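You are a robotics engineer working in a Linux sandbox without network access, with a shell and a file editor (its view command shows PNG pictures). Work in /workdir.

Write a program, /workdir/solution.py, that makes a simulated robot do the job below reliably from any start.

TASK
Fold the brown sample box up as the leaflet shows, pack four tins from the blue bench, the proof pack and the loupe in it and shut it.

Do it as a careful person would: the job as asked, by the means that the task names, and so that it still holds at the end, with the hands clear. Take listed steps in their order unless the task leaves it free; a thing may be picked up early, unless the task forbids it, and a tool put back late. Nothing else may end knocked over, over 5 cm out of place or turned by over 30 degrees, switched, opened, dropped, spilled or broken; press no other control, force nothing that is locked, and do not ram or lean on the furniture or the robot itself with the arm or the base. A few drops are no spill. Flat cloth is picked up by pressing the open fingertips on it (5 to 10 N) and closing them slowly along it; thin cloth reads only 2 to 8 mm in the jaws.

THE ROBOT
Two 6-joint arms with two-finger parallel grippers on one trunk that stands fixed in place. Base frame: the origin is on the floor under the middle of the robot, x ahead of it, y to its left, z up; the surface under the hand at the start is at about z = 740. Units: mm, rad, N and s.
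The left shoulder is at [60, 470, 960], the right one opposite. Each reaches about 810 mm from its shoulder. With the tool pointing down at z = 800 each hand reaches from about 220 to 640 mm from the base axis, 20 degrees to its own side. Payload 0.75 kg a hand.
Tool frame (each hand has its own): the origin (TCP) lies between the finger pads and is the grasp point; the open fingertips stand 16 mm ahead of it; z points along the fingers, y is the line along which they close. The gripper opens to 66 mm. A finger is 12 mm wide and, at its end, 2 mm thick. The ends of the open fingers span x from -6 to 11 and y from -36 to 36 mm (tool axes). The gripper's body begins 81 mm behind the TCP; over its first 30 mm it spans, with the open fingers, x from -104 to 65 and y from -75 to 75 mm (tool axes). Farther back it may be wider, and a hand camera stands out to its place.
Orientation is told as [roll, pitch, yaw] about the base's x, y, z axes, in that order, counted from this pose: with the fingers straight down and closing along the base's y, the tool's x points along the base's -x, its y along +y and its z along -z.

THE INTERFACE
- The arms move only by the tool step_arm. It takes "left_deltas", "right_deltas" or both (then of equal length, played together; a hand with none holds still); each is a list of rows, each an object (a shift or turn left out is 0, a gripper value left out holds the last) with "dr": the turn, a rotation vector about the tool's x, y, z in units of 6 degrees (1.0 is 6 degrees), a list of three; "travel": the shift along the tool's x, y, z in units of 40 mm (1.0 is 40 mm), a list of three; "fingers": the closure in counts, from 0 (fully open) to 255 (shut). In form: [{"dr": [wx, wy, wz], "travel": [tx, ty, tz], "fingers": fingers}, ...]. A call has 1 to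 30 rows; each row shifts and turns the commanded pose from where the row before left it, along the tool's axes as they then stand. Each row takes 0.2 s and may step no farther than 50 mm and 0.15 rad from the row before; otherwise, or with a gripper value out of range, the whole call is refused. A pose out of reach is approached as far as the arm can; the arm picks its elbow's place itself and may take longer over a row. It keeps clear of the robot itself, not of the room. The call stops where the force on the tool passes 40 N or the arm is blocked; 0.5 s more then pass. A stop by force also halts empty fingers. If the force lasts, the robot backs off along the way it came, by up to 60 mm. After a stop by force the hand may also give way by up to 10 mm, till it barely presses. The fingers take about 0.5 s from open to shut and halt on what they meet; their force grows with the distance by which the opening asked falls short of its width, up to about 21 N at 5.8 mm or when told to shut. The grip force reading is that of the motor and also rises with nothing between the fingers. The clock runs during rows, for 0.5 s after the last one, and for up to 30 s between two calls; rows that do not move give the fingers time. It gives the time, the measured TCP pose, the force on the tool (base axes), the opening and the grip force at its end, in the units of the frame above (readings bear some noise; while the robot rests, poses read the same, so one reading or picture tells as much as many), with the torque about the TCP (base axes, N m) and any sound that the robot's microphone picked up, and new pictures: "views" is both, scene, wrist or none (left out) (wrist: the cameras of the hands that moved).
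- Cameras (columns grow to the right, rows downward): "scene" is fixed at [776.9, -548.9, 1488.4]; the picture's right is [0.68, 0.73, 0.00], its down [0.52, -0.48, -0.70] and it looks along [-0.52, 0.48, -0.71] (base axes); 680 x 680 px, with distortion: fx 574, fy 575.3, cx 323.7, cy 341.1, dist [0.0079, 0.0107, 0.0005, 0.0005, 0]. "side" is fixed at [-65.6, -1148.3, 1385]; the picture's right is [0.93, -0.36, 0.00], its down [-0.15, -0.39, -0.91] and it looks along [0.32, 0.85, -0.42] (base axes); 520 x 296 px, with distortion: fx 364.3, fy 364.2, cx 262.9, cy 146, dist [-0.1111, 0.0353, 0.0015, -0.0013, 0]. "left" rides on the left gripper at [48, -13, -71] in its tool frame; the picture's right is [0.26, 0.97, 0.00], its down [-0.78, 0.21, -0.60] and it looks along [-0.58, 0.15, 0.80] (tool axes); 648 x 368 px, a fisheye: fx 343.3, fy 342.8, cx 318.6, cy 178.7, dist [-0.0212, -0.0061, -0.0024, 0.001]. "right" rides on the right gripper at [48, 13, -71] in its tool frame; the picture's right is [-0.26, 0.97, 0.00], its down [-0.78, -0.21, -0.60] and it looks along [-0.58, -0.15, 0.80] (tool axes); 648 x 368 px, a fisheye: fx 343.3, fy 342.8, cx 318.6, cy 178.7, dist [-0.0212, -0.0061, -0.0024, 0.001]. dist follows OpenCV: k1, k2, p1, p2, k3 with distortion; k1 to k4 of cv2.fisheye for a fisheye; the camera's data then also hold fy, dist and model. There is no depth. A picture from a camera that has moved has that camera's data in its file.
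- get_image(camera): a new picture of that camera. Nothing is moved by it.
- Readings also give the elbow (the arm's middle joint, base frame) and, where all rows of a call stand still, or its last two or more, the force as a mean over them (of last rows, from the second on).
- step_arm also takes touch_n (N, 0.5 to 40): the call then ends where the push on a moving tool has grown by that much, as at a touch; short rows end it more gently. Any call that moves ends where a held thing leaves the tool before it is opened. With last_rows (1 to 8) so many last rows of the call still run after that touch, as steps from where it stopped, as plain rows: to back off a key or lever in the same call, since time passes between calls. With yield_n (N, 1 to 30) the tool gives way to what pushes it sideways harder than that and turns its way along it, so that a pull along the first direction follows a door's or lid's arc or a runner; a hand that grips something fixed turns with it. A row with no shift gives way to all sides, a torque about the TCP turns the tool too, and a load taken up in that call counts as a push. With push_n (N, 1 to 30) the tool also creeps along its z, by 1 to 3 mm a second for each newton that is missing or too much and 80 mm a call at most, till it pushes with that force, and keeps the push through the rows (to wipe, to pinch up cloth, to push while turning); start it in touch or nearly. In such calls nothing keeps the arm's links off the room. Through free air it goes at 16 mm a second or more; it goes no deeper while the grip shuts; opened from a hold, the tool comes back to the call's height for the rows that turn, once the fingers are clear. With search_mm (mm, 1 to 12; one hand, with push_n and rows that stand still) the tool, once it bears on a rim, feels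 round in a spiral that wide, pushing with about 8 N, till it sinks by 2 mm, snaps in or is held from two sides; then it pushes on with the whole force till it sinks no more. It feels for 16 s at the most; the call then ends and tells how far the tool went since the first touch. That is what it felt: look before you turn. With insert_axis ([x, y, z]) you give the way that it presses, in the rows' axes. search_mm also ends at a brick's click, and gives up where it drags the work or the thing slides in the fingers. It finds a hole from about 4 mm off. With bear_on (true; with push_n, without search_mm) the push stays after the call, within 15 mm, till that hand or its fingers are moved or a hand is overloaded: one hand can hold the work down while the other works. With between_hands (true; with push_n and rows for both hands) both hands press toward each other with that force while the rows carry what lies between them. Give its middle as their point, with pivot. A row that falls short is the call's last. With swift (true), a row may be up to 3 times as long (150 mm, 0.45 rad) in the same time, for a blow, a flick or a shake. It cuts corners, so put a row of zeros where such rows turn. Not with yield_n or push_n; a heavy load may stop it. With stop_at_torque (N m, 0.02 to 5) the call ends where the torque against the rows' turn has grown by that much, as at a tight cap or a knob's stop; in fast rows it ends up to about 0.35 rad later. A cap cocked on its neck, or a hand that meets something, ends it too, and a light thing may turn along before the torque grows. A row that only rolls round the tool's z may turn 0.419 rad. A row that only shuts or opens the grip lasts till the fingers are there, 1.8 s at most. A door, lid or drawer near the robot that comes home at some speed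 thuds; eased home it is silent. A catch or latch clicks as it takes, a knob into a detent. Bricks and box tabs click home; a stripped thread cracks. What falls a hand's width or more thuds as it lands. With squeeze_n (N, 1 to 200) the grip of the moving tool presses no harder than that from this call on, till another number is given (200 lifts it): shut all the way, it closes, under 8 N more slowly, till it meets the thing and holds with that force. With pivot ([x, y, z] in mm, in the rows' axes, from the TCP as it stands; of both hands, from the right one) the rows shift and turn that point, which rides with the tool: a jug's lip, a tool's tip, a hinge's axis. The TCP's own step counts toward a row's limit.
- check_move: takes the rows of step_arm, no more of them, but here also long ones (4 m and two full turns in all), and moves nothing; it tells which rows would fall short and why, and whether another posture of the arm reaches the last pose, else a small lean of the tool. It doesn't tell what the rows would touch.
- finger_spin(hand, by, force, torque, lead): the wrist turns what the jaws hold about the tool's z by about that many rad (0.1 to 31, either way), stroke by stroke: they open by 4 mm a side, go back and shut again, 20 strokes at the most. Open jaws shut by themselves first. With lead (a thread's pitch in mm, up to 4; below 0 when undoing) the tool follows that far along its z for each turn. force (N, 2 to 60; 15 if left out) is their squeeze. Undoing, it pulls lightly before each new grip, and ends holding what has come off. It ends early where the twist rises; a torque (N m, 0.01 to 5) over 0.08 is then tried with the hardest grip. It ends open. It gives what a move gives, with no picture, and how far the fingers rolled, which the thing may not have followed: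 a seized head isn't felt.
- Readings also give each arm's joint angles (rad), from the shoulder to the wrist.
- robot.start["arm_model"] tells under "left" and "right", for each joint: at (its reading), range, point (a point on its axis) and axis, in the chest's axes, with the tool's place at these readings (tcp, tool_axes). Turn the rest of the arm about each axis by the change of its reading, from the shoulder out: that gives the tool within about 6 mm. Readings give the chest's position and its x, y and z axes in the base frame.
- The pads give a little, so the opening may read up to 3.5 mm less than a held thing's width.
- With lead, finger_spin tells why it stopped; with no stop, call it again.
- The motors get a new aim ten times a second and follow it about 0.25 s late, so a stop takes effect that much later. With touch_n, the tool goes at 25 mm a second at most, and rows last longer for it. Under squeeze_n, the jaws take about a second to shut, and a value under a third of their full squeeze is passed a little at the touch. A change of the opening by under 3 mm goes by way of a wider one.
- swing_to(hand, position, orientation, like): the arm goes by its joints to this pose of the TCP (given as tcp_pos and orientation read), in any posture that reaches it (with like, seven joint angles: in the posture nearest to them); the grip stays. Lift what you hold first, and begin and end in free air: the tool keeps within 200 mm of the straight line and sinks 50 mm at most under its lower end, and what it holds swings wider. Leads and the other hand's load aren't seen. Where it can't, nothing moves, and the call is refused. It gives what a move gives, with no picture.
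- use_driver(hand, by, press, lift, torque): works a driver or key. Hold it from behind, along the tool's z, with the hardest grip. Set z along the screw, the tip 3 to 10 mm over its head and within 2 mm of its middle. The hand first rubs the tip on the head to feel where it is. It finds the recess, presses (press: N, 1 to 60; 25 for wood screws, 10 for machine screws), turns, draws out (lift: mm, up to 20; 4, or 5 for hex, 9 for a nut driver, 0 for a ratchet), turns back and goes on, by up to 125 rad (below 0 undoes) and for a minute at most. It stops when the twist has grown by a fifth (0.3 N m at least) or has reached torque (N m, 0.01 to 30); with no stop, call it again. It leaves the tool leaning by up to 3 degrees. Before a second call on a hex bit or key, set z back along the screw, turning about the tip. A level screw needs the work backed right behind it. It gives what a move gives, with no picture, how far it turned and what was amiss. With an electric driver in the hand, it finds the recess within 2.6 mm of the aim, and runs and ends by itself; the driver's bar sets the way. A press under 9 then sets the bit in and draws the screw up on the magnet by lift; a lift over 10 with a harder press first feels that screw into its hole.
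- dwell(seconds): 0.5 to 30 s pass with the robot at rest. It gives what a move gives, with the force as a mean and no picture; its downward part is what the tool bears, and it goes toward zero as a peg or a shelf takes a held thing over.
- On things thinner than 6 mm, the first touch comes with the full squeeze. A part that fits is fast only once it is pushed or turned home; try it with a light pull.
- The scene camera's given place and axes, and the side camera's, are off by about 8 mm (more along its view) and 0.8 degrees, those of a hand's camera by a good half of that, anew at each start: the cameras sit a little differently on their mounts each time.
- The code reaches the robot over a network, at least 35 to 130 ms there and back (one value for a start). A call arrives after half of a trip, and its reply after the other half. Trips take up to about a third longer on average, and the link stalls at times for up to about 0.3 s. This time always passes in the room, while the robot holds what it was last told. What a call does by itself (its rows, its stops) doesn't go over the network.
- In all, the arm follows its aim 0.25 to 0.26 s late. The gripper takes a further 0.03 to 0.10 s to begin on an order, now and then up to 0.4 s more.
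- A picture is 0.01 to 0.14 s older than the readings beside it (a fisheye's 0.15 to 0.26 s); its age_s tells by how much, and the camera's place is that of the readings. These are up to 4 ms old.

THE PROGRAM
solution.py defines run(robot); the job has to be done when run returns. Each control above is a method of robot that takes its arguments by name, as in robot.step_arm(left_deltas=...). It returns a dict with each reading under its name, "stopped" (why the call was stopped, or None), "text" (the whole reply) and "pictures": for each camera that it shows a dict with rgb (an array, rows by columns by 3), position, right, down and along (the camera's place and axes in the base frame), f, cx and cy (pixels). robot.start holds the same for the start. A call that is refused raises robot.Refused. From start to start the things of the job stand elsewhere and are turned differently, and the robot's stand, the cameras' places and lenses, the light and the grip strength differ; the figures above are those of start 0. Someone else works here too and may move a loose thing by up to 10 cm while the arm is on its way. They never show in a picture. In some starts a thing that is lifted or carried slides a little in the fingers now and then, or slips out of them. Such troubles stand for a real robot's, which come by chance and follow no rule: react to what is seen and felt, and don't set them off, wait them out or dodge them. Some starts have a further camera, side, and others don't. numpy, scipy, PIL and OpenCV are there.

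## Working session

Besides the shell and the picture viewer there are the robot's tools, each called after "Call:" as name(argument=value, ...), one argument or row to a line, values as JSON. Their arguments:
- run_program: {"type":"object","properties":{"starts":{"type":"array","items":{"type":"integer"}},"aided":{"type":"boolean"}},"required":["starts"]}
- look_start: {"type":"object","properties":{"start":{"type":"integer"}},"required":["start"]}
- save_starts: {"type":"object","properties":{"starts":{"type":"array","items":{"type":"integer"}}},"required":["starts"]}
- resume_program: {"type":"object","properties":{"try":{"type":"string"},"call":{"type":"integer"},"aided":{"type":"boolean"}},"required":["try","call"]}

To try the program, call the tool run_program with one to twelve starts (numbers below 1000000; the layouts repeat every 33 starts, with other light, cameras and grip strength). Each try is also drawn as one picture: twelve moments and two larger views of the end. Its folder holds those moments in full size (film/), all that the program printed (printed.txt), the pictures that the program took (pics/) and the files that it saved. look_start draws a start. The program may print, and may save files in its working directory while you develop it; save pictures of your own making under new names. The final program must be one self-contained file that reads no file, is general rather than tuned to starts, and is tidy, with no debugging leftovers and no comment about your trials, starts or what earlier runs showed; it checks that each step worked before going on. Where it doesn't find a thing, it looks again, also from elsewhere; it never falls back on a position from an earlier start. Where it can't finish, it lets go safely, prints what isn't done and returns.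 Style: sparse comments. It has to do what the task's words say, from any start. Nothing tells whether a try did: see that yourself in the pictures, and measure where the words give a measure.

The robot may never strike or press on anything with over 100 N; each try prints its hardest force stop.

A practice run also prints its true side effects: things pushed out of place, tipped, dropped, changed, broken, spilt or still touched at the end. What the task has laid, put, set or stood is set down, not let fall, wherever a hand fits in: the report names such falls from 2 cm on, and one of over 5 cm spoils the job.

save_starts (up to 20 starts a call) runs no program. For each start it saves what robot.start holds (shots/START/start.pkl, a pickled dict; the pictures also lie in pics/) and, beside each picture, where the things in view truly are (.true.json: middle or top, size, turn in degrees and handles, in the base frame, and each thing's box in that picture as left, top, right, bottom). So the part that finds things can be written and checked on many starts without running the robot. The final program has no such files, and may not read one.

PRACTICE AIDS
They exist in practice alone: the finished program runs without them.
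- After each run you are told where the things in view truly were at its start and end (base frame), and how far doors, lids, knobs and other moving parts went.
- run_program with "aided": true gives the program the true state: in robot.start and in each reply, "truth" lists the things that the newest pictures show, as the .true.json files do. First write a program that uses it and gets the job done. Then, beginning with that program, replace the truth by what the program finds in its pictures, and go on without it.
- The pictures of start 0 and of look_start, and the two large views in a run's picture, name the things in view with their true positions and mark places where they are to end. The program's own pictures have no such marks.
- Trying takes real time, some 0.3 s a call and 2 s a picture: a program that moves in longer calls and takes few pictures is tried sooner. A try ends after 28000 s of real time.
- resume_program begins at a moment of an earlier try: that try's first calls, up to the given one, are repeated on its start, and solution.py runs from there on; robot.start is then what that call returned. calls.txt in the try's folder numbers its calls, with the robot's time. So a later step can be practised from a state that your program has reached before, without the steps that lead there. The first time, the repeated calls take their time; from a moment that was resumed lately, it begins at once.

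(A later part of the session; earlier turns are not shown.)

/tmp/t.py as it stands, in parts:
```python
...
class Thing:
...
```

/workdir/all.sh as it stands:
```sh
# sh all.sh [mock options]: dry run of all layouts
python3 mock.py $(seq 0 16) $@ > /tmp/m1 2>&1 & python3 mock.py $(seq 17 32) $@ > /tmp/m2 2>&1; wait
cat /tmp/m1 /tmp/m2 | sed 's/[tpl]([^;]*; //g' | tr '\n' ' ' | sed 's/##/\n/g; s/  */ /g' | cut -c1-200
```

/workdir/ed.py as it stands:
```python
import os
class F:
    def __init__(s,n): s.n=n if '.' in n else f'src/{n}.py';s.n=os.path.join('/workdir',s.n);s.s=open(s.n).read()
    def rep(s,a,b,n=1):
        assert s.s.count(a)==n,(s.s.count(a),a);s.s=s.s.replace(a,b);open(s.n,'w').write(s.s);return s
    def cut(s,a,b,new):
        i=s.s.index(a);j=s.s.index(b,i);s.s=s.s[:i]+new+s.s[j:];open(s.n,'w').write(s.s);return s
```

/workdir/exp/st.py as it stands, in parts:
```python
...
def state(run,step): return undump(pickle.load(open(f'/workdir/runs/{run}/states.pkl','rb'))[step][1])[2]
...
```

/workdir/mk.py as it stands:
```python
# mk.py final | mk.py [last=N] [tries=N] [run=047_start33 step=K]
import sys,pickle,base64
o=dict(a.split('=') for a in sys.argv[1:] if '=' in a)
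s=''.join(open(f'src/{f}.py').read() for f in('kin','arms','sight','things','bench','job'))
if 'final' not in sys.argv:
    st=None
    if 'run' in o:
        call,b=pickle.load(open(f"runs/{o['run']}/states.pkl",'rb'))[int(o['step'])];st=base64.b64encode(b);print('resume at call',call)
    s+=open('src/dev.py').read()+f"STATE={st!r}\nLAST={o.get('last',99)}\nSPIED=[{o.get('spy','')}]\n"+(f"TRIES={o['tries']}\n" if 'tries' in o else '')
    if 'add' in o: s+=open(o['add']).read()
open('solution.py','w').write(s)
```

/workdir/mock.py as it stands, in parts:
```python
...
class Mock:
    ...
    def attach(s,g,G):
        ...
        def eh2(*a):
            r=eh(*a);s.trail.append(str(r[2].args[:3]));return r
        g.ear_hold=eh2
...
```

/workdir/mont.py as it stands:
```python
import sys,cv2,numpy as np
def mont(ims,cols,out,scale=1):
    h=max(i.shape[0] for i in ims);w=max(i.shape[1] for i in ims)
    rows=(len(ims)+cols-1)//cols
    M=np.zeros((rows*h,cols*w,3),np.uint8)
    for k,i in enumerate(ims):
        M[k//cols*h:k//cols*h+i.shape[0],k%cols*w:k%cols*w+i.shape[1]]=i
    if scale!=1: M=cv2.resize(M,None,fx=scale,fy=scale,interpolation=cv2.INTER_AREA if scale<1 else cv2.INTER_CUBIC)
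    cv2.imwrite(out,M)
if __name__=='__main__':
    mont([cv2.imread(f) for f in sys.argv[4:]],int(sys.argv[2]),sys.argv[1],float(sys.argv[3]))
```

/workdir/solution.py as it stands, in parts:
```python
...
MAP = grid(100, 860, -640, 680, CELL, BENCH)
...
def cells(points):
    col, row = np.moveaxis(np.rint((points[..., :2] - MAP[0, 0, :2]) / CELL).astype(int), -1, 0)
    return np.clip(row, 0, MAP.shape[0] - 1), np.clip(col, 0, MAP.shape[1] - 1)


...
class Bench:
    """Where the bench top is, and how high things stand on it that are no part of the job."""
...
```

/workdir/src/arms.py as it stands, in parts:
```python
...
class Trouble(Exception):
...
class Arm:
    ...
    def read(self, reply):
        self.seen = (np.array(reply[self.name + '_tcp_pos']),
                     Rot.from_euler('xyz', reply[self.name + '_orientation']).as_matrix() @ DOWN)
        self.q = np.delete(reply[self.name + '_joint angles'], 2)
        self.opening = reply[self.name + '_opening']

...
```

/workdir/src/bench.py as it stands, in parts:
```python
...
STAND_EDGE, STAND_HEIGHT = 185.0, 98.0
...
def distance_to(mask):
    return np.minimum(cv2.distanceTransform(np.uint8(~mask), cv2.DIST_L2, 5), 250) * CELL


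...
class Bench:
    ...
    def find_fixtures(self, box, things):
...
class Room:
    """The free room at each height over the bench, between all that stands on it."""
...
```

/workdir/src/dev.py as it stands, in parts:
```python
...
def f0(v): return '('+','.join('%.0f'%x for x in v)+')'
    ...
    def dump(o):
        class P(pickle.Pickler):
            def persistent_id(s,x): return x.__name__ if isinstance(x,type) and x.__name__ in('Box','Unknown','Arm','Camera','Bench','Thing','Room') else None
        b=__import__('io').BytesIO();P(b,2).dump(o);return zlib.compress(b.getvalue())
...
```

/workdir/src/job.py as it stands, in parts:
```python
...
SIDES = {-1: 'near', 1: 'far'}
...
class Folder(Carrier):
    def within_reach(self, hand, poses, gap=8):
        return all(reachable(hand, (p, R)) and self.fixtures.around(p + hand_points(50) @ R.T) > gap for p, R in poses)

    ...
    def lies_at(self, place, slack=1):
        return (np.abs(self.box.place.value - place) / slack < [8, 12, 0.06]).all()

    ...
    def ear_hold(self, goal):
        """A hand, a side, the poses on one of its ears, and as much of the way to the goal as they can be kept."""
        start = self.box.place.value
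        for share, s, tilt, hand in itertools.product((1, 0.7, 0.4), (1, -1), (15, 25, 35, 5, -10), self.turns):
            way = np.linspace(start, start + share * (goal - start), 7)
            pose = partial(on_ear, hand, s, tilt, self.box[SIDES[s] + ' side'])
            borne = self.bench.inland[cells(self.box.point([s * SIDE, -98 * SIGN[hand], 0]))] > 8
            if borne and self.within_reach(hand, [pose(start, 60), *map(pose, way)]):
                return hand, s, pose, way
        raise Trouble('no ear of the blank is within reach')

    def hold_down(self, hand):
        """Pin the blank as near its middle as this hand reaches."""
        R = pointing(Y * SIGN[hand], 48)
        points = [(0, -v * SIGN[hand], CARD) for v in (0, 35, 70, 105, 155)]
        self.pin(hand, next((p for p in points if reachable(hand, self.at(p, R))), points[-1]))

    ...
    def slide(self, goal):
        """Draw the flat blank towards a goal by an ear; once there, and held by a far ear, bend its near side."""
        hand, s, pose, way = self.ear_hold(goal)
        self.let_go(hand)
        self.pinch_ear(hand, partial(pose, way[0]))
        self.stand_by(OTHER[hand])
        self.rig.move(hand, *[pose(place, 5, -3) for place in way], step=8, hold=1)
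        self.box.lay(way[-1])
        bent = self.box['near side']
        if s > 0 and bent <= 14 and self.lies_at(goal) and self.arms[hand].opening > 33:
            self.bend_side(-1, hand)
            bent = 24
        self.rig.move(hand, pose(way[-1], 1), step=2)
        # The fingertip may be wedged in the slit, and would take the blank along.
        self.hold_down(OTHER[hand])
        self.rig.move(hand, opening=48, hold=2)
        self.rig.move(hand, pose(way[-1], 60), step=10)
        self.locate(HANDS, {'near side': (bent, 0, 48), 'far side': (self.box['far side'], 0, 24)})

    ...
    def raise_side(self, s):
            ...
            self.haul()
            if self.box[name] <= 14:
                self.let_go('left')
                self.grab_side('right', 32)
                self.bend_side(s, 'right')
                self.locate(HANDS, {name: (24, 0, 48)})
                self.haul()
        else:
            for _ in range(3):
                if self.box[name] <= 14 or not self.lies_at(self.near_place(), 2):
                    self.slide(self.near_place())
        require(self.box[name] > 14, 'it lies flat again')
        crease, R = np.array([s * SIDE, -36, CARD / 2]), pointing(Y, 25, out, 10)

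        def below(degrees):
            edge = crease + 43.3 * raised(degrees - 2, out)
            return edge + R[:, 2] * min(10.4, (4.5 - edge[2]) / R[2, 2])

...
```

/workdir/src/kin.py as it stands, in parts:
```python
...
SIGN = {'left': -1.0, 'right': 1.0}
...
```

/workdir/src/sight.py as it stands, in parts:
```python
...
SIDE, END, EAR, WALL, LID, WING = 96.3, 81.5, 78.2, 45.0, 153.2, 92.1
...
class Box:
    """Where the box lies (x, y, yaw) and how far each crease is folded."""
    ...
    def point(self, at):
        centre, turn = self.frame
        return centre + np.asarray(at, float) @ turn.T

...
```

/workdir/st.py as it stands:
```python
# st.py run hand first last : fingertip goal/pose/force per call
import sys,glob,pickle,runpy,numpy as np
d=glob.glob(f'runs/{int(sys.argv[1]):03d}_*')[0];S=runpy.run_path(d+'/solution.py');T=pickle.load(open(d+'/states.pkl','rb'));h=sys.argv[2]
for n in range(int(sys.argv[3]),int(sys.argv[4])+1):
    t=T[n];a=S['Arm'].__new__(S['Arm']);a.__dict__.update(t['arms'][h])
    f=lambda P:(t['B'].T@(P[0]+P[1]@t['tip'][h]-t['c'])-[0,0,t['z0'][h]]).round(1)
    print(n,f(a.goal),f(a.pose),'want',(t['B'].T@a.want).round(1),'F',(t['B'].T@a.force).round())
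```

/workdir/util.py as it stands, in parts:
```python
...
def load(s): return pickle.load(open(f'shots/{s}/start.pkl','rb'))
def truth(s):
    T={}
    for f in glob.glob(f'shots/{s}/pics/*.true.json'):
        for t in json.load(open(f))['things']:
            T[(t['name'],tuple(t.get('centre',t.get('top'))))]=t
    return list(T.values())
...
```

```bash
cd /workdir && kill -- -$(cat /tmp/bash_jobs.1000/af7c3473268f/pid); python3 - <<'E'
from ed import F
f=F('dev')
f.rep("if k!='rig' and not","if k not in('rig','fixtures') and not")
f.rep("g.rig.arms=g.arms\n","g.rig.arms=g.arms;g.fixtures=Room(g.bench,None,[])\n")
f.rep("            states[i]=(CALL","            states[i]=mock or (CALL")
E
python3 mk.py last=10 tries=1; time sh all.sh
```

```text
 0 Could not raise the near side: no ear of the blank is within reach FAILED 2 raise the near side ('right', 1, 35) 4s reach | q5 | lim 2:8 | stand | hands 
 1 END OK 576 s ('right', 1, 5) 7s reach 1:17 2:16 | q5 2:11 3:19 | lim 2:7 3:6 | stand 2:17 3:15 8:14 | hands 2:17 4:15 
 2 END OK 553 s ('left', 1, 35) 6s reach | q5 2:-53 3:19 | lim 2:5 3:6 | stand 2:17 3:15 8:14 | hands 4:15 
 3 END OK 551 s ('right', 1, 15) 7s reach | q5 2:11 3:19 | lim 2:6 3:6 | stand 2:17 3:15 8:14 | hands 4:15 
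 4 END OK 553 s ('left', 1, 35) 7s reach | q5 2:-53 3:19 | lim 2:8 3:6 | stand 2:17 3:15 8:14 | hands 4:15 
 5 END OK 527 s ('right', 1, 15) 5s reach | q5 2:10 3:19 | lim 3:7 | stand 2:17 3:16 8:14 | hands 2:27 4:14 
 6 END OK 527 s ('left', 1, 15) 5s reach | q5 2:10 3:19 | lim 3:7 | stand 2:17 3:16 8:14 | hands 4:14 
 7 END OK 525 s ('left', 1, 25) 4s reach | q5 2:9 3:19 | lim 3:6 | stand 2:17 3:15 8:14 | hands 4:15 
 8 END OK 503 s ('left', 1, 25) 4s reach | q5 2:7 3:19 | lim 2:10 3:7 | stand 3:16 8:14 | hands 4:14 
 9 END OK 550 s ('right', 1, 15) 4s reach | q5 2:10 3:19 | lim 2:9 3:7 | stand 2:17 3:16 8:14 | hands 2:27 4:14 
 10 END OK 525 s ('left', 1, 15) 4s reach | q5 2:10 3:19 | lim 2:1 3:7 | stand 2:17 3:16 8:14 | hands 4:14 
 11 END OK 602 s ('left', -1, 15); ('right', 1, 15) 5s reach 1:10 2:16 | q5 2:11 3:19 | lim 3:6 | stand 2:17 3:15 8:14 | hands 2:30 4:15 
 12 END OK 569 s ('right', 1, 25) 6s reach 1:14 | q5 2:8 3:19 | lim 1:8 2:9 3:7 | stand 2:17 3:16 8:14 | hands 4:14 
 13 END OK 623 s ('left', -1, 15); ('right', 1, 15) 6s reach | q5 2:11 3:19 | lim 3:6 | stand 2:14 3:15 8:14 | hands 2:30 4:15 
 14 END OK 546 s ('right', 1, 25) 7s reach | q5 2:8 3:19 | lim 2:7 3:6 | stand 2:17 3:15 8:14 | hands 4:15 
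 15 END OK 545 s ('left', 1, 15) 6s reach | q5 2:9 3:19 | lim 2:10 3:6 | stand 2:17 3:15 8:14 | hands 2:29 4:15 
 16 END OK 528 s ('right', 1, 15) 6s reach | q5 2:11 3:19 | lim 2:7 3:6 | stand 2:17 3:15 8:14 | hands 4:15 
 17 END OK 572 s ('right', 1, 15) 8s reach 1:20 | q5 2:11 3:19 | lim 1:9 2:8 3:6 | stand 2:17 3:15 8:14 | hands 4:15 
 18 END OK 571 s ('left', 1, 25) 7s reach 1:18 | q5 2:9 3:19 | lim 1:7 2:6 3:6 | stand 2:17 3:15 8:14 | hands 4:15 
 19 END OK 548 s ('right', 1, 15) 7s reach | q5 2:10 3:19 | lim 3:7 | stand 2:17 3:16 8:14 | hands 2:27 4:14 
 20 END OK 528 s ('right', 1, 25) 6s reach | q5 2:7 3:19 | lim 2:6 3:6 | stand 2:17 3:15 8:14 | hands 4:15 
 21 END OK 526 s ('right', 1, 15) 5s reach | q5 2:13 3:19 | lim 2:5 3:6 | stand 3:15 8:14 | hands 4:15 
 22 END OK 682 s ('right', 1, 5); ('left', -1, 35); ('left', 1, 15) 7s reach | q5 2:9 3:19 | lim 1:9 2:4 3:6 | stand 2:11 3:15 8:14 | hands 2:19 4:15 
 23 END OK 549 s ('right', 1, 15) 5s reach | q5 2:11 3:19 | lim 3:6 | stand 2:17 3:15 8:14 | hands 4:15 
 24 END OK 504 s ('left', 1, 15) 4s reach | q5 2:9 3:19 | lim 2:7 3:6 | stand 2:17 3:15 8:14 | hands 2:29 4:15 
 25 END OK 528 s ('right', 1, 15) 4s reach | q5 2:11 3:19 | lim 3:6 | stand 2:17 3:15 8:14 | hands 4:15 
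 26 END OK 525 s ('left', 1, 25) 4s reach | q5 2:10 3:19 | lim 2:8 3:6 | stand 3:15 8:14 | hands 4:15 
 27 END OK 571 s ('left', 1, 25) 5s reach | q5 2:8 3:19 | lim 2:8 3:7 | stand 3:16 8:14 | hands 4:14 
 28 END OK 605 s ('left', -1, 15); ('left', 1, 25) 6s reach | q5 2:7 3:19 | lim 2:8 3:7 | stand 3:16 8:14 | hands 2:29 4:14 
 29 END OK 569 s ('right', 1, 15) 8s reach | q5 2:11 3:19 | lim 2:8 3:6 | stand 2:17 3:15 8:14 | hands 4:15 
 30 END OK 637 s ('right', 1, 15); ('right', 1, 15); ('left', 1, 15) 8s reach | q5 2:16 3:19 | lim 2:9 3:6 | stand 3:15 8:14 | hands 2:30 4:15 
 31 END OK 527 s ('left', 1, 15) 5s reach | q5 2:16 3:19 | lim 3:6 | stand 3:15 8:14 | hands 2:28 4:15 
 32 END OK 549 s ('left', 1, 15) 5s reach | q5 2:10 3:19 | lim 2:5 3:7 | stand 2:17 3:16 8:14 | hands 4:14 
real	1m33.894s
user	2m58.761s
sys	0m5.660s
```

```bash
cd /workdir && python3 - <<'E'
from ed import F
f=F('job')
f.rep("for share, s, tilt, hand in itertools.product((1, 0.7, 0.4), (1, -1), (15, 25, 35, 5, -10), self.turns):","for share, s, tilt, hand in itertools.product((1, 0.7, 0.4), (1, -1), (13, 18, 6, 26, 35), self.turns):")
f.rep("                return hand, s, pose, way\n","                return hand, pose, way, s > 0 and tilt < 20 and share == 1\n")
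f.rep('"""A hand, a side, the poses on one of its ears, and as much of the way to the goal as they can be kept."""','"""A hand, its poses on an ear, as much of the way to a goal as they allow, and whether it can swing up there."""')
f.rep("hand, s, pose, way = self.ear_hold(goal)","hand, pose, way, swings = self.ear_hold(goal)")
f.rep("if s > 0 and bent <= 14 and self.lies_at(goal) and","if swings and bent <= 14 and")
s=open('mock.py').read().replace("str(r[2].args[:3])","str(r[1].args[:3])+f0(r[2][-1]*[1,1,57.3])");open('mock.py','w').write(s)
E
python3 mk.py last=5 tries=1; python3 mock.py 0 30 22 1| sed 's/[tpl]([^;]*; //g'; grep -B1 -A1 "LOW hands" /tmp/mock.log | cut -c1-100 | head -30
```

```text
## 0 Could not raise the near side: no ear of the blank is within reach
FAILED 2 raise the near side
   ('right', 1, 35)(375,-61,-4) 5s
   reach  | q5  | lim 2:8 | stand  | hands 
## 30 END OK 460 s
   ('right', 1, 13)(366,-56,-6); ('right', 1, 13)(376,-38,2); ('left', 1, 13)(391,-10,14) 6s
   reach  | q5 2:16 3:19 | lim 2:9 3:6 | stand 3:15 | hands 2:28 4:15
## 22 Could not raise the near side: no ear of the blank is within reach
FAILED 2 raise the near side
   l(372,307)>(388,360) n5 h12 t0 3s
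   reach  | q5  | lim 1:9 | stand  | hands 
## 1 END OK 399 s
   ('right', 1, 6)(405,-10,0) 6s
   reach 1:17 2:18 | q5 2:11 3:19 | lim 2:7 3:6 | stand 2:17 3:15 | hands 2:19 4:15
528 148s stand_by:1>let_go:2 L(0,-4,7) e(1.4,-1.5,-1.4) F(-1,0,-0) w66.0
  LOW hands 21 (-30,75,-69)(-110,35,-89)(-12,17,4)
529 150s stand_by:1>let_go:6 L(0,-4,87) e(3.2,-4.8,20.9) F(-1,0,-0) w66.0
--
549 190s hold_down:4>pin:8
  LOW hands 19 (-30,75,-69)(-110,35,-89)(-10,16,-4)
550 191s hold_down:4>pin:8
--
646 390s fold_ear:21
  LOW hands 15 (-110,-35,-89)(-110,35,-89)(-4,10,10)
  LOW hands 20 (-110,-35,-89)(-110,35,-89)(10,15,9)
647 393s fold_ear:23 L(-54,81,27) e(0.2,0.6,5.5) F(-1,0,-0) w2.0
```

```bash
cd /workdir && cat > /tmp/k.py <<'E'
import pickle,util
exec(open('/workdir/solution.py').read())
BE=pickle.load(open('shots/benches.pkl','rb'))
print([t for t in util.truth(0) if 'leaf' in t['name']][:1])
for n in (0,1,11,13,14,22,24,30,31):
    b=Bench.__new__(Bench);vars(b).update(BE[n])
    t=[t for t in util.truth(n) if 'leaf' in t['name']][0]
    o=[]
    for y in (-200,-100,0,100,200):
        r=cells(np.array([0,y]))[0];x=MAP[0,:,0];m=(b.height[r]>0)&(x>450)
        o.append(int(x[m][0]) if m.any() else None)
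    print(n,t['centre'],t['size'],t['yaw'],t.get('tilt'),o)
E
python3 - < /tmp/k.py; python3 mont.py view/a.png 2 0.9 shots/0/pics/000_scene.png shots/30/pics/000_scene.png
```

```text
[]Traceback (most recent call last):
  File "<stdin>", line 7, in <module>
IndexError: list index out of range
```

View /workdir/view/a.png

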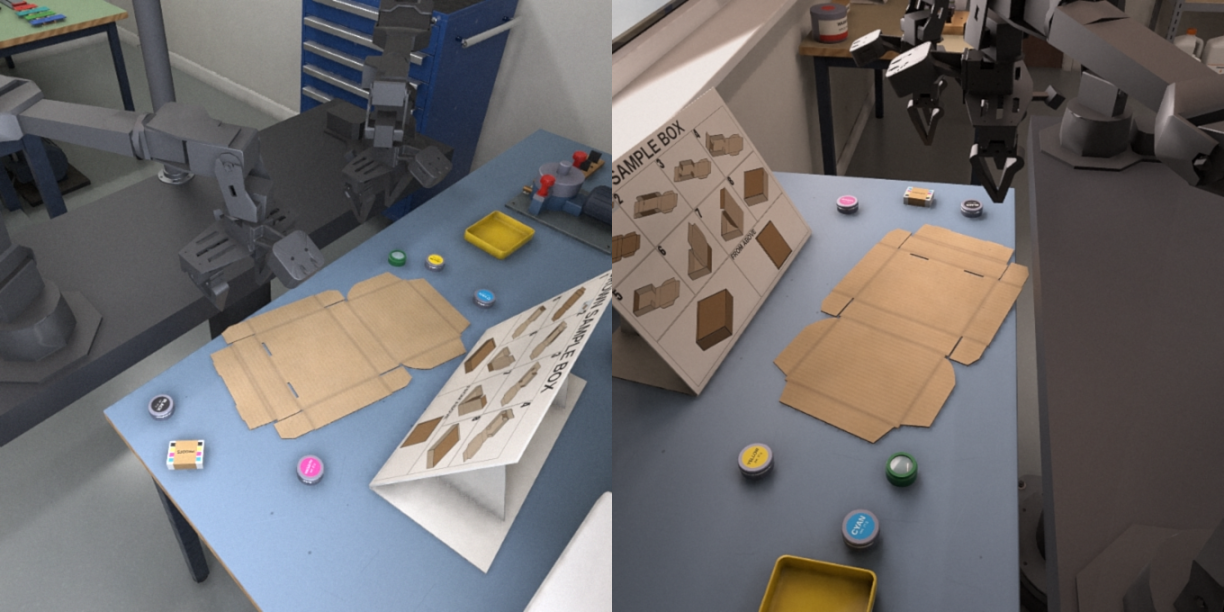

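```bash
cd /workdir && cat > /tmp/k.py <<'E'
import pickle,util
exec(open('/workdir/solution.py').read())
pic=util.load(0)['pictures']['scene']
def ray(u,v):
    u,v=u/.9,v/.9
    return np.array(pic['position']),np.array(pic['along'])+np.array(pic['right'])*(u-pic['cx'])/pic['f']+np.array(pic['down'])*(v-pic['cy'])/pic['f']
def on(u,v):
    o,d=ray(u,v);return o+d*(740-o[2])/d[2]
a,b,c=on(371,487),on(486,571),on(490,322);print(a,b,c)
n=np.cross(b-a,Z);o,d=ray(520,462);t=o+d*((a-o)@n)/(d@n);print(t,np.degrees(np.arctan2(t[2]-740,np.linalg.norm((t-a)[:2]))))
BE=pickle.load(open('shots/benches.pkl','rb'))
for n in (0,1,11,13,14,22,24,30,31):
    b=Bench.__new__(Bench);vars(b).update(BE[n])
    o=[]
    for y in (-200,-100,0,100,200):
        r=cells(np.array([0,y]))[0];x=MAP[0,:,0];m=(b.height[r]>0)&(x>450)
        o.append(int(x[m][0]) if m.any() else None)
    print(n,o)
E
python3 - < /tmp/k.py
```

```text
[ 597.377155   -216.24605213  740.        ] [ 781.85665493 -193.04185945  740.        ] [533.15504771 217.33755024 740.        ]
[ 746.20882683 -197.52571306  997.20425602] 59.74878600112468
0 [628, 540, 570, 566, 570]
1 [570, 598, 580, 572, 720]
11 [606, 598, 580, 568, None]
13 [610, 602, 584, 568, 700]
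14 [738, 662, 582, 594, 672]
22 [540, 574, 640, None, None]
24 [556, 540, 546, 614, 688]
30 [580, 540, 540, 582, 554]
31 [632, 562, 592, 568, 552]
```

```bash
cd /workdir && cat exp/maps.py; cat exp/st.py; sed -n 1,40p src/things.py; cat > /tmp/k.py <<'E'
import pickle,util
exec(open('/workdir/solution.py').read())
BE=pickle.load(open('shots/benches.pkl','rb'))
o=[]
for n in (0,30,24,22):
    b=Bench.__new__(Bench);vars(b).update(BE[n])
    o.append(np.uint8(np.dstack([b.plain*200,b.plain*200,np.clip(b.height*3,0,255)]))[100:560,20:])
cv2.imwrite('view/a.png',np.hstack(o))
E
python3 - < /tmp/k.py
```

```text
exec(open('/workdir/exp/st.py').read())
ims=[]
for f in sorted(glob.glob('/workdir/runs/*/map.pkl')):
    colour,edges,place,th=pickle.load(open(f,'rb'));box=Box(place);things=[Thing(*t) for t in th]
    b=Bench(edges);b.find_fixtures(box,things)
    im=draw(b,box,things);c=np.ascontiguousarray(np.clip(np.float32(colour[...,::-1]),0,255).astype(np.uint8).transpose(1,0,2)[::-1,::-1])
    im=cv2.addWeighted(im,.45,c,.55,0);cv2.putText(im,f[-10:-8]+' %d'%b.edge,(5,30),0,1,(0,255,255),2);ims.append(im)
mont(ims,5,'/workdir/view/a.png',0.55)
import pickle,zlib,io,sys
sys.path.insert(0,'/workdir')
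src=''.join(open(f'/workdir/src/{f}.py').read() for f in('kin','arms','sight','things','bench','job'))
exec(compile(src,'prog','exec'))
class U(pickle.Unpickler):
    def persistent_load(s,n): return globals()[n]
def undump(b): return U(io.BytesIO(zlib.decompress(b))).load()
def state(run,step): return undump(pickle.load(open(f'/workdir/runs/{run}/states.pkl','rb'))[step][1])[2]
def draw(bench,box,things):
    im=np.zeros(MAP.shape[:2]+(3,),np.uint8);im[bench.inland>0]=(200,120,60);h=bench.height
    im[h>0]=np.c_[0*h[h>0],0*h[h>0]+40,np.clip(90+h[h>0]*1.5,0,255)];im[card_height(box)>0]=(90,150,190)
    for t in things: im[t.covers(MAP)]=255
    return np.ascontiguousarray(im.transpose(1,0,2)[::-1,::-1])
import glob,json,os,types
from PIL import Image
from mont import mont
np.set_printoptions(suppress=True,linewidth=190)
def fake_arm(h,p,opening=66):
    s=-SIGN[h];M=Rot.from_matrix(np.c_[[.2588*s,.9659,0],[-.777,.208*s,-.595],[-.575,.154*s,.804]]).as_matrix()
    R=Rot.from_matrix(np.c_[p['right'],p['down'],p['along']]).as_matrix()@M.T;t=np.array(p['position'])-R@[48,-13*s,-71]
    return types.SimpleNamespace(name=h,q=inverse(h,t,R),seen=(t,R),opening=opening)
def pics(run,lo=1,hi=9999):
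    for f in sorted(glob.glob(f'/workdir/runs/{run}/pics/*.png')):
        n,h=os.path.basename(f)[:-4].split('_')
        if lo<=int(n)<=hi and h!='side':
            p=json.load(open(f[:-4]+'.json'));p['rgb']=np.array(Image.open(f).convert('RGB'));yield int(n),h,p
def survey_views(run):
    cache=f'/workdir/runs/{run}/survey.pkl';P=[]
    for n,h,p in pics(run):
        P.append((h,p))
        if run[:3]!='046' and h=='scene' and len(P)>5: break
    if os.path.exists(f'/workdir/runs/{run}/states.pkl'):
        d=state(run,1);cams,box,things=d['cameras'],d['box'],d['things']
    elif os.path.exists(cache): cams,box,things=pickle.load(open(cache,'rb'))
    else:
        cams={h:Camera(Unknown([.02,.008,.008,.025,.03,.03])) for h in HANDS}|{'scene':Camera()}
        V=[View(cams[h],p,fake_arm(h,p) if h in HANDS else None) for h,p in P];box=calibrate(V)
        things=find_things(V,WHOLE_BENCH)[:6];pickle.dump((cams,box,things),open(cache,'wb'))
    return [View(cams[h],p,fake_arm(h,p) if h in HANDS else None) for h,p in P],box,things


THING_HEIGHT = 19.0
WIDTH = {'tin': 43.0, 'loupe': 40.0, 'proof pack': 40.0}
RADIUS = {'tin': 21.5, 'loupe': 20.0, 'proof pack': 34.0}
WANTED = {'tin': 4, 'loupe': 1, 'proof pack': 1}


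class Thing:
    def __init__(self, kind, xy, yaw=0.0, score=1.0):
        self.kind, self.xy, self.yaw, self.score = kind, np.array(xy, float), yaw, score

    def covers(self, plane, margin=0.0):
        along, across = np.moveaxis(np.abs((plane[..., :2] - self.xy) @ rot(Z * self.yaw)[:2, :2]), -1, 0)
        if self.kind == 'proof pack':
            return (along < 27.5 + margin) & (across < 20 + margin)
        return np.hypot(along, across) < RADIUS[self.kind] + margin


def coverage(view, plane):
    """Where a view shows each spot of a level plane, and how well."""
    pixels, distance = view.project(plane), np.linalg.norm(plane - view.eye, axis=-1)
    seen = cv2.erode(sample(view.unhidden(), pixels), np.ones((5, 5))) > 0.99
    return pixels, seen * ((view.eye[2] - BENCH) / distance) ** 4 * (300 / distance) ** 2


def overlay(views, plane):
    """The views laid on a level plane: mean colour and edge directions (angle doubled)."""
    colour, edges, total = 0, 0, 1e-9
    for view in views:
        pixels, weight = coverage(view, plane)
        rgb = sample(cv2.GaussianBlur(view.balanced, (0, 0), 140 / (view.eye[2] - BENCH)), pixels)
        weight = weight * (1.02 - cv2.blur(np.float32(sample(view.rgb, pixels).min(-1) > 235), (25, 25))) ** 2
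        log = np.log(cv2.GaussianBlur(rgb, (0, 0), 0.6) + 25)
        slope = (cv2.Sobel(log, -1, 1, 0) + 1j * cv2.Sobel(log, -1, 0, 1)) / 8
        edges = edges + weight * np.sum(slope ** 2, -1) / (np.sum(np.abs(slope) ** 2, -1) + 0.035 ** 2)
        colour, total = colour + weight[..., None] * rgb, total + weight
    return colour / total[..., None], edges / total

Traceback (most recent call last):
  File "<stdin>", line 7, in <module>
AttributeError: 'Bench' object has no attribute 'plain'
```

View /workdir/view/a.png

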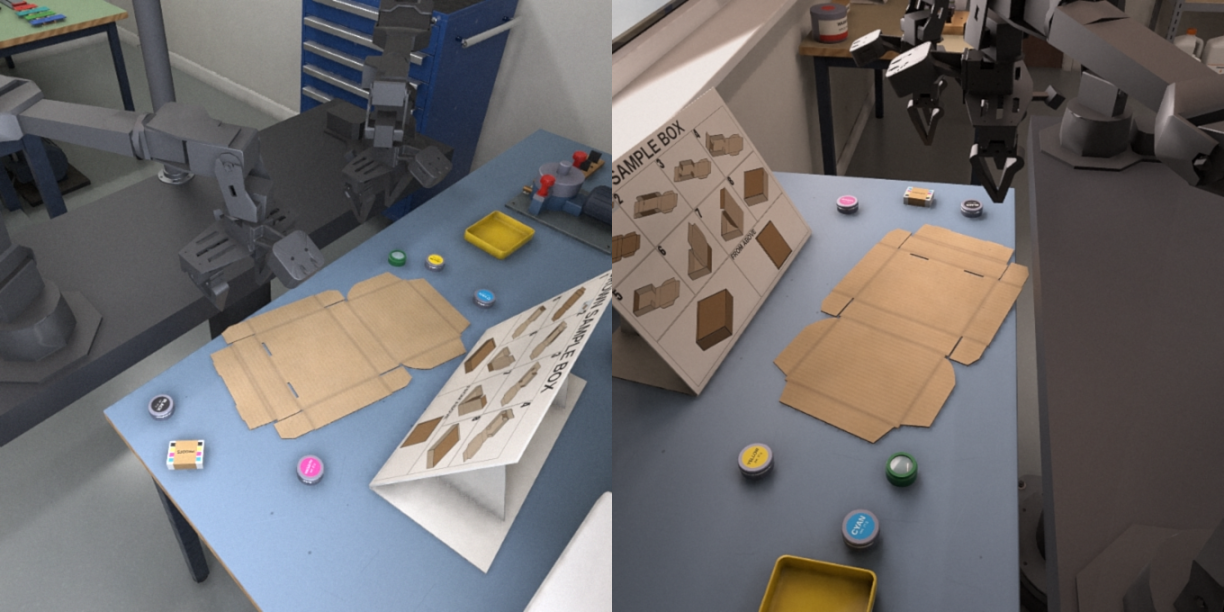

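```bash
cd /workdir && cat > exp/benches.py <<'E'
exec(open('/workdir/exp/st.py').read())
BE=pickle.load(open('shots/benches.pkl','rb'));got=set()
for f in sorted(glob.glob('/workdir/runs/*/map.pkl')):
    colour,edges,place,th=pickle.load(open(f,'rb'));box=Box(place);things=[Thing(*t) for t in th]
    b=Bench(edges);b.find_fixtures(box,things);n=int(f.split('start')[1].split('/')[0])%33;BE[n]=vars(b);got.add(n)
for f in sorted(glob.glob('/workdir/runs/*/states.pkl')):
    run=f.split('/')[-2];n=int(run.split('start')[1])%33
    if run>'050' and 1 in pickle.load(open(f,'rb')): BE[n]=vars(state(run,1)['bench']);got.add(n)
for n in sorted(got):
    h=BE[n]['height'];x=MAP[0,:,0]
    print(n,BE[n]['edge'],[int(x[np.argmax((h[cells(np.array([0,y]))[0]]>0)&(x>450))]) for y in (-200,-100,0,100,200)],end='; ')
pickle.dump(BE,open('shots/benches.pkl','wb'))
E
python3 - < exp/benches.py; python3 - <<'E'
from ed import F
f=F('job')
f.rep("(13, 18, 6, 26, 35)","(13, 18, 26, 35, 5, -10)");f.rep("s > 0 and tilt < 20 and","s > 0 and 0 < tilt < 20 and")
f.rep("for v in (0, 35, 70, 105, 155)]","for v in (20, 45, 70, 105, 155)]")
F('bench').rep("22 + 2 * distance_to","22 + 1.75 * distance_to")
E
python3 mk.py last=5 tries=1; sh all.sh
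```

```text
0 194.0 [580, 568, 558, 558, 548]; 1 194.0 [546, 556, 554, 548, 778]; 2 254.0 [604, 628, 650, 764, 804]; 3 246.0 [624, 614, 606, 616, 770]; 4 254.0 [678, 680, 678, 684, 722]; 5 206.0 [638, 614, 592, 570, 572]; 6 252.0 [100, 604, 598, 592, 584]; 7 254.0 [590, 608, 622, 636, 704]; 8 296.0 [100, 682, 666, 650, 632]; 9 208.0 [758, 624, 636, 648, 656]; 10 254.0 [698, 678, 660, 648, 674]; 11 204.0 [596, 596, 586, 584, 100]; 12 278.0 [100, 100, 602, 602, 604]; 13 198.0 [608, 592, 576, 560, 570]; 16 256.0 [678, 634, 656, 678, 700]; 20 246.0 [806, 638, 660, 674, 692]; 22 202.0 [556, 582, 608, 100, 100]; 24 204.0 [516, 556, 580, 610, 666]; 27 298.0 [706, 100, 638, 676, 706]; 
 0 END OK 450 s ('right', 1, 13)(383,-35,5); ('left', 1, 13)(391,-10,14) 7s reach | q5 2:16 3:19 | lim 3:6 | stand 1:17 3:15 | hands 4:15 
 1 Could not raise the near side: no ear of the blank is within reach FAILED 2 raise the near side l(319,249)>(292,344) n7 h12 t0 3s reach | q5 | lim | stand | hands 
 2 END OK 427 s ('left', 1, 35)(405,-10,0); ('left', 1, 13)(405,-10,0) 5s reach 2:18 | q5 2:9 3:19 | lim 2:5 3:6 | stand 2:17 3:15 | hands 4:15 
 3 END OK 374 s ('right', 1, 13)(405,-10,0) 5s reach | q5 2:11 3:19 | lim 2:8 3:6 | stand 2:17 3:15 | hands 4:15 
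 4 END OK 427 s ('left', 1, 35)(405,-10,0); ('left', 1, 13)(405,-10,0) 5s reach 2:18 | q5 2:9 3:19 | lim 2:6 3:6 | stand 2:17 3:15 | hands 4:15 
 5 END OK 350 s ('right', 1, 13)(405,4,0) 3s reach | q5 2:10 3:19 | lim 2:9 3:7 | stand 2:17 3:16 | hands 4:14 
 6 END OK 349 s ('right', 1, 13)(405,4,0) 3s reach | q5 2:10 3:19 | lim 2:9 3:7 | stand 2:17 3:16 | hands 4:14 
 7 END OK 347 s ('left', 1, 13)(405,-10,0) 3s reach | q5 2:9 3:19 | lim 2:8 3:6 | stand 2:17 3:15 | hands 4:15 
 8 END OK 327 s ('left', 1, 18)(426,4,0) 3s reach | q5 2:12 3:19 | lim 2:8 3:7 | stand 3:16 | hands 4:14 
 9 END OK 373 s ('right', 1, 13)(405,4,0) 5s reach | q5 2:10 3:19 | lim 2:9 3:7 | stand 2:17 3:16 | hands 4:14 
 10 END OK 349 s ('left', 1, 13)(405,4,0) 4s reach | q5 2:10 3:19 | lim 2:1 3:7 | stand 2:17 3:16 | hands 4:14 
 11 END OK 370 s ('left', 1, 13)(405,-10,0) 5s reach 1:10 2:12 | q5 2:9 3:19 | lim 2:8 3:6 | stand 2:17 3:15 | hands 4:15 
 12 END OK 394 s ('left', 1, 13)(408,4,0) 6s reach 1:14 | q5 2:10 3:19 | lim 1:7 3:7 | stand 2:18 3:16 | hands 4:14 
 13 END OK 444 s ('left', -1, 13)(405,-10,0); ('right', 1, 13)(405,-10,0) 6s reach | q5 2:11 3:19 | lim 2:10 3:6 | stand 2:15 3:15 | hands 4:15 
 14 END OK 369 s ('right', 1, 18)(405,-10,0) 4s reach | q5 2:11 3:19 | lim 2:9 3:6 | stand 2:17 3:15 | hands 4:15 
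 15 END OK 368 s ('left', 1, 13)(405,-10,0) 4s reach | q5 2:9 3:19 | lim 2:8 3:6 | stand 2:17 3:15 | hands 4:15 
 16 END OK 351 s ('right', 1, 13)(405,-10,0) 4s reach | q5 2:11 3:19 | lim 2:10 3:6 | stand 2:17 3:15 | hands 4:15 
 17 END OK 396 s ('right', 1, 13)(405,-10,0) 6s reach 1:20 | q5 2:11 3:19 | lim 1:9 2:6 3:6 | stand 2:17 3:15 | hands 4:15 
 18 END OK 447 s ('left', 1, 26)(405,-10,0); ('left', 1, 13)(405,-10,0) 6s reach 1:18 2:18 | q5 2:9 3:19 | lim 1:7 2:6 3:6 | stand 2:17 3:15 | hands 4:15 
 19 END OK 371 s ('right', 1, 13)(405,4,0) 5s reach | q5 2:10 3:19 | lim 2:9 3:7 | stand 2:17 3:16 | hands 4:14 
 20 END OK 405 s ('right', 1, 26)(405,-10,0); ('left', 1, 13)(405,-10,0) 4s reach 2:18 | q5 2:9 3:19 | lim 2:6 3:6 | stand 2:17 3:15 | hands 4:15 
 21 END OK 350 s ('right', 1, 18)(430,-10,0) 4s reach | q5 2:13 3:19 | lim 2:7 3:6 | stand 3:15 | hands 4:15 
 22 END OK 507 s ('right', 1, -10)(390,-58,-3); ('left', 1, 26)(405,-10,0); ('left', 1, 13)(405,-10,0) 7s reach 2:18 | q5 2:9 3:19 | lim 1:9 2:5 3:6 | stand 2:17 3:15 | hands 2:18 4:15 
 23 END OK 372 s ('right', 1, 13)(405,-10,0) 5s reach | q5 2:11 3:19 | lim 3:6 | stand 2:17 3:15 | hands 4:15 
 24 END OK 327 s ('left', 1, 13)(405,-10,0) 4s reach 2:17 | q5 2:9 3:19 | lim 2:6 3:6 | stand 2:17 3:15 | hands 4:15 
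 25 END OK 351 s ('right', 1, 13)(405,-10,0) 4s reach | q5 2:11 3:19 | lim 3:6 | stand 2:17 3:15 | hands 4:15 
 26 END OK 401 s ('left', 1, 26)(430,-10,0); ('right', 1, 18)(430,-10,0) 5s reach 2:19 | q5 2:13 3:19 | lim 2:6 3:6 | stand 3:15 | hands 4:15 
 27 END OK 395 s ('left', 1, 18)(428,4,0) 7s reach | q5 2:12 3:19 | lim 2:8 3:7 | stand 3:16 | hands 4:14 
 28 END OK 428 s ('left', -1, 13)(430,4,0); ('left', 1, 18)(430,4,0) 6s reach 2:16 | q5 2:13 3:19 | lim 2:5 3:7 | stand 3:16 | hands 4:14 
 29 END OK 392 s ('right', 1, 13)(405,-10,0) 5s reach | q5 2:11 3:19 | lim 3:6 | stand 2:17 3:15 | hands 4:15 
 30 END OK 460 s ('right', 1, 13)(366,-56,-6); ('right', 1, 13)(376,-38,2); ('left', 1, 13)(391,-10,14) 6s reach | q5 2:16 3:19 | lim 2:10 3:6 | stand 3:15 | hands 4:15 
 31 END OK 350 s ('left', 1, 13)(391,-10,14) 5s reach | q5 2:16 3:19 | lim 3:6 | stand 3:15 | hands 4:15 
 32 END OK 372 s ('left', 1, 13)(405,4,0) 4s reach | q5 2:10 3:19 | lim 2:5 3:7 | stand 2:17 3:16 | hands 4:14 
```

```bash
cd /workdir && python3 - <<'E'
from ed import F
f=F('job')
f.rep("max(405 - turn,","max(405 - 1.6 * turn,")
f.cut('    def ear_hold(','    def hold_down(','''    def ear_hold(self, goal):
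        """A hand, its poses on an ear, as much of the way to a goal as they allow, and whether it can swing up there."""
        start = self.box.place.value
        ends = [start + (goal - start) * shares for shares in itertools.product((1, 0.5, 0), repeat=3)]
        holds = [(s > 0 and 0 < tilt < 20 and goal[2] * SIGN[hand] <= 0, hand, s, tilt)
                 for s in (1, -1) for tilt in (13, 18, 26, 35, -10) for hand in self.turns]
        for end in sorted(ends, key=lambda end: np.abs(end - goal) @ [1, 2, 100]):
            way = np.linspace(start, end, 7)
            for swings, hand, s, tilt in sorted(holds, key=lambda hold: not hold[0]):
                pose = partial(on_ear, hand, s, tilt, self.box[SIDES[s] + ' side'])
                borne = self.bench.inland[cells(self.box.point([s * SIDE, -98 * SIGN[hand], 0]))] > 8
                if borne and self.within_reach(hand, [pose(start, 60), *map(pose, way)]):
                    return hand, pose, way, swings and np.allclose(end, goal)
        raise Trouble('no ear of the blank is within reach')

''')
E
python3 mk.py last=3 tries=1; sh all.sh | sed 's/END OK [0-9]* s//; s/| lim.*| stand/| stand/' | awk '{printf "%s%s",$0,(NR%2?"  ##":"\n")}'
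```

```text
  ## 0 Could not raise the near side: it lies flat again FAILED 2 raise the near side ('right', 1, 13)(383,-10,-1); ('right', 1, 13)(383,-10,-1); ('right', 1, 13)(383,-10,-1) 6s reach | q5 | stand 1
 1 Could not raise the near side: it lies flat again FAILED 2 raise the near side ('right', 1, 18)(375,-132,1); ('right', 1, 18)(375,-132,1); ('right', 1, 18)(375,-132,1) 8s reach | q5 | lim 2:10 | st  ## 2  ('left', 1, 35)(405,-10,0); ('left', 1, 13)(405,-10,0) 4s reach 2:18 | q5 2:9 | stand 2:17 | hands 
 3  ('right', 1, 13)(405,-10,0) 3s reach | q5 2:11 | stand 2:17 | hands   ## 4  ('left', 1, 35)(405,-10,0); ('left', 1, 13)(405,-10,0) 3s reach 2:18 | q5 2:9 | stand 2:17 | hands 
 5  ('right', 1, 13)(405,4,0) 3s reach | q5 2:10 | stand 2:17 | hands   ## 6  ('right', 1, 13)(405,4,0) 3s reach | q5 2:10 | stand 2:17 | hands 
 7  ('left', 1, 13)(405,-10,0) 3s reach | q5 2:9 | stand 2:17 | hands   ## 8  ('left', 1, 18)(426,4,0) 2s reach | q5 2:12 | stand | hands 
 9  ('right', 1, 13)(405,4,0) 3s reach | q5 2:10 | stand 2:17 | hands   ## 10  ('left', 1, 13)(405,4,0) 2s reach | q5 2:10 | stand 2:17 | hands 
 11  ('left', 1, 13)(405,-10,0) 2s reach 1:10 2:12 | q5 2:9 | stand 2:17 | hands   ## 12  ('left', 1, 13)(408,4,0) 3s reach 1:14 | q5 2:10 | stand 2:18 | hands 
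 13  ('left', -1, 13)(405,-10,0); ('right', 1, 13)(405,-10,0) 4s reach | q5 2:11 | stand 2:15 | hands   ## 14  ('right', 1, 18)(405,-10,0) 4s reach | q5 2:11 | stand 2:17 | hands 
 15  ('left', 1, 13)(405,-10,0) 3s reach | q5 2:9 | stand 2:17 | hands   ## 16  ('right', 1, 13)(405,-10,0) 2s reach | q5 2:11 | stand 2:17 | hands 
 17  ('right', 1, 13)(405,-10,0) 4s reach 1:20 | q5 2:11 | stand 2:17 | hands   ## 18  ('left', 1, 26)(405,-10,0); ('left', 1, 13)(405,-10,0) 5s reach 1:18 2:18 | q5 2:9 | stand 2:17 | hands 
 19  ('right', 1, 13)(405,4,0) 4s reach | q5 2:10 | stand 2:17 | hands   ## 20  ('right', 1, 26)(405,-10,0); ('left', 1, 13)(405,-10,0) 3s reach 2:18 | q5 2:9 | stand 2:17 | hands 
 21  ('right', 1, 18)(430,-10,0) 3s reach | q5 2:13 | stand | hands   ## 22  ('right', 1, 13)(405,-10,-8); ('left', 1, 35)(405,-10,0); ('left', 1, 13)(405,-10,0) 6s reach 2:18 | q5 2:9 | stand 2:17 | hands 
 23  ('right', 1, 13)(405,-10,0) 4s reach | q5 2:11 | stand 2:17 | hands   ## 24  ('left', 1, 13)(405,-10,0) 2s reach 2:17 | q5 2:9 | stand 2:17 | hands 
 25  ('right', 1, 13)(405,-10,0) 3s reach | q5 2:11 | stand 2:17 | hands   ## 26  ('left', 1, 26)(430,-10,0); ('right', 1, 18)(430,-10,0) 3s reach 2:19 | q5 2:13 | stand | hands 
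 27  ('left', 1, 18)(428,4,0) 4s reach | q5 2:12 | stand | hands   ## 28  ('left', -1, 13)(430,4,0); ('left', 1, 18)(430,4,0) 4s reach 2:16 | q5 2:13 | stand | hands 
 29  ('right', 1, 13)(405,-10,0) 5s reach | q5 2:11 | stand 2:17 | hands   ## 30  ('right', 1, 35)(383,-10,-3); ('left', 1, 13)(383,-10,14) 4s reach | q5 2:15 | stand 2:16 | hands 
 31  ('left', 1, 13)(383,-10,14) 3s reach | q5 2:15 | stand 2:16 | hands   ## 32  ('left', 1, 13)(405,4,0) 3s reach | q5 2:10 | stand 2:17 | hands 
```

```bash
cd /workdir && python3 - <<'E'
from ed import F
F('bench').rep("22 + 1.75 * distance_to(~taken)","np.maximum(26, 1.75 * distance_to(~taken))")
f=F('job')
f.rep("ends = [start + (goal - start) * shares for shares in itertools.product((1, 0.5, 0), repeat=3)]","ends = map(np.array, itertools.product(*np.c_[goal, (start + goal) / 2, start, self.work]))")
f.rep('''            for _ in range(3):
                if self.box[name] <= 14 or''','''            for _ in range(4):
                if self.box[name] <= 14 or''')
s=open('exp/benches.py').read().replace("pickle.dump(BE","for b in BE.values(): b['height']=np.float32(np.where(b['height']>0,np.maximum(26,1.75*distance_to(b['height']==0)),0))\npickle.dump(BE");open('exp/benches.py','w').write(s)
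E
python3 - < exp/benches.py >/dev/null; python3 mk.py last=3 tries=1; sh all.sh | sed 's/END OK [0-9]* s//; s/reach.*//; s/[ ,]*(.\([lr]\)[a-z]*., /\1/g' | tr '\n' ' '
```

```text
  0l-1, 13)(383,-10,14);l1, 13)(383,-10,14) 4s   1l-1, 13)(383,-10,14);l1, 13)(383,-10,14) 3s   2l1, 35)(405,-10,0);l1, 13)(405,-10,0) 3s   3r1, 13)(405,-10,0) 3s   4l1, 35)(405,-10,0);l1, 13)(405,-10,0) 3s   5r1, 13)(405,4,0) 2s   6l1, 13)(405,4,0) 2s   7l1, 13)(405,-10,0) 2s   8l1, 18)(426,4,0) 2s   9r1, 13)(405,4,0) 3s   10l1, 13)(405,4,0) 2s   11l1, 13)(405,-10,0) 2s   12l1, 13)(408,4,0) 3s   13l-1, 13)(405,-10,0);r1, 13)(405,-10,0) 3s   14r1, 18)(405,-10,0) 3s   15l1, 13)(405,-10,0) 4s   16r1, 13)(405,-10,0) 3s   17r1, 13)(405,-10,0) 4s   18l1, 26)(405,-10,0);l1, 13)(405,-10,0) 5s   19r1, 13)(405,4,0) 4s   20r1, 26)(405,-10,0);l1, 13)(405,-10,0) 3s   21r1, 18)(430,-10,0) 3s   22r1, 13)(405,-10,0) 5s   23r1, 13)(405,-10,0) 4s   24l1, 13)(405,-10,0) 2s   25r1, 13)(405,-10,0) 3s   26l1, 26)(430,-10,0);r1, 18)(430,-10,0) 3s   27l1, 18)(428,4,0) 4s   28r1, 35)(430,4,0);l1, 18)(430,4,0) 4s   29r1, 13)(405,-10,0) 4s   30l-1, 13)(394,-10,7);l1, 13)(394,-10,7) 3s   31l1, 13)(394,-10,7) 2s   32l1, 13)(405,4,0) 3s  
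```

```bash
cd /workdir && python3 - <<'E'
s=open('exp/benches.py').read().replace("\npickle.dump(BE",";b['height'][MAP[...,0]<=STAND_EDGE]=STAND_HEIGHT\npickle.dump(BE");open('exp/benches.py','w').write(s)
E
python3 - < exp/benches.py >/dev/null; python3 mock.py 0 1 30 13 | sed 's/[tpl]([^;]*; //g' | tr '\n' ' '; python3 mk.py tries=3 spy=2,3,8
```

```text
## 0 END OK 300 s    ('right', 1, 13)(368,-10,14); ('left', 1, 13)(383,-10,14) 5s    reach 2:20 | q5 2:15 | lim 2:8 | stand 1:17 2:16 | hands  ## 1 END OK 278 s    ('right', 1, 13)(375,-10,0); ('left', 1, 13)(383,-10,14) 6s    reach  | q5 2:15 | lim 2:10 | stand 2:16 | hands  ## 30 END OK 253 s    ('left', -1, 13)(394,-10,0); ('left', 1, 13)(394,-10,7) 3s    reach  | q5 2:12 | lim 2:9 | stand 2:12 | hands  ## 13 END OK 292 s    ('left', -1, 13)(405,-10,0); ('right', 1, 13)(405,-10,0) 4s    reach  | q5 2:11 | lim 2:10 | stand 2:15 | hands  
```

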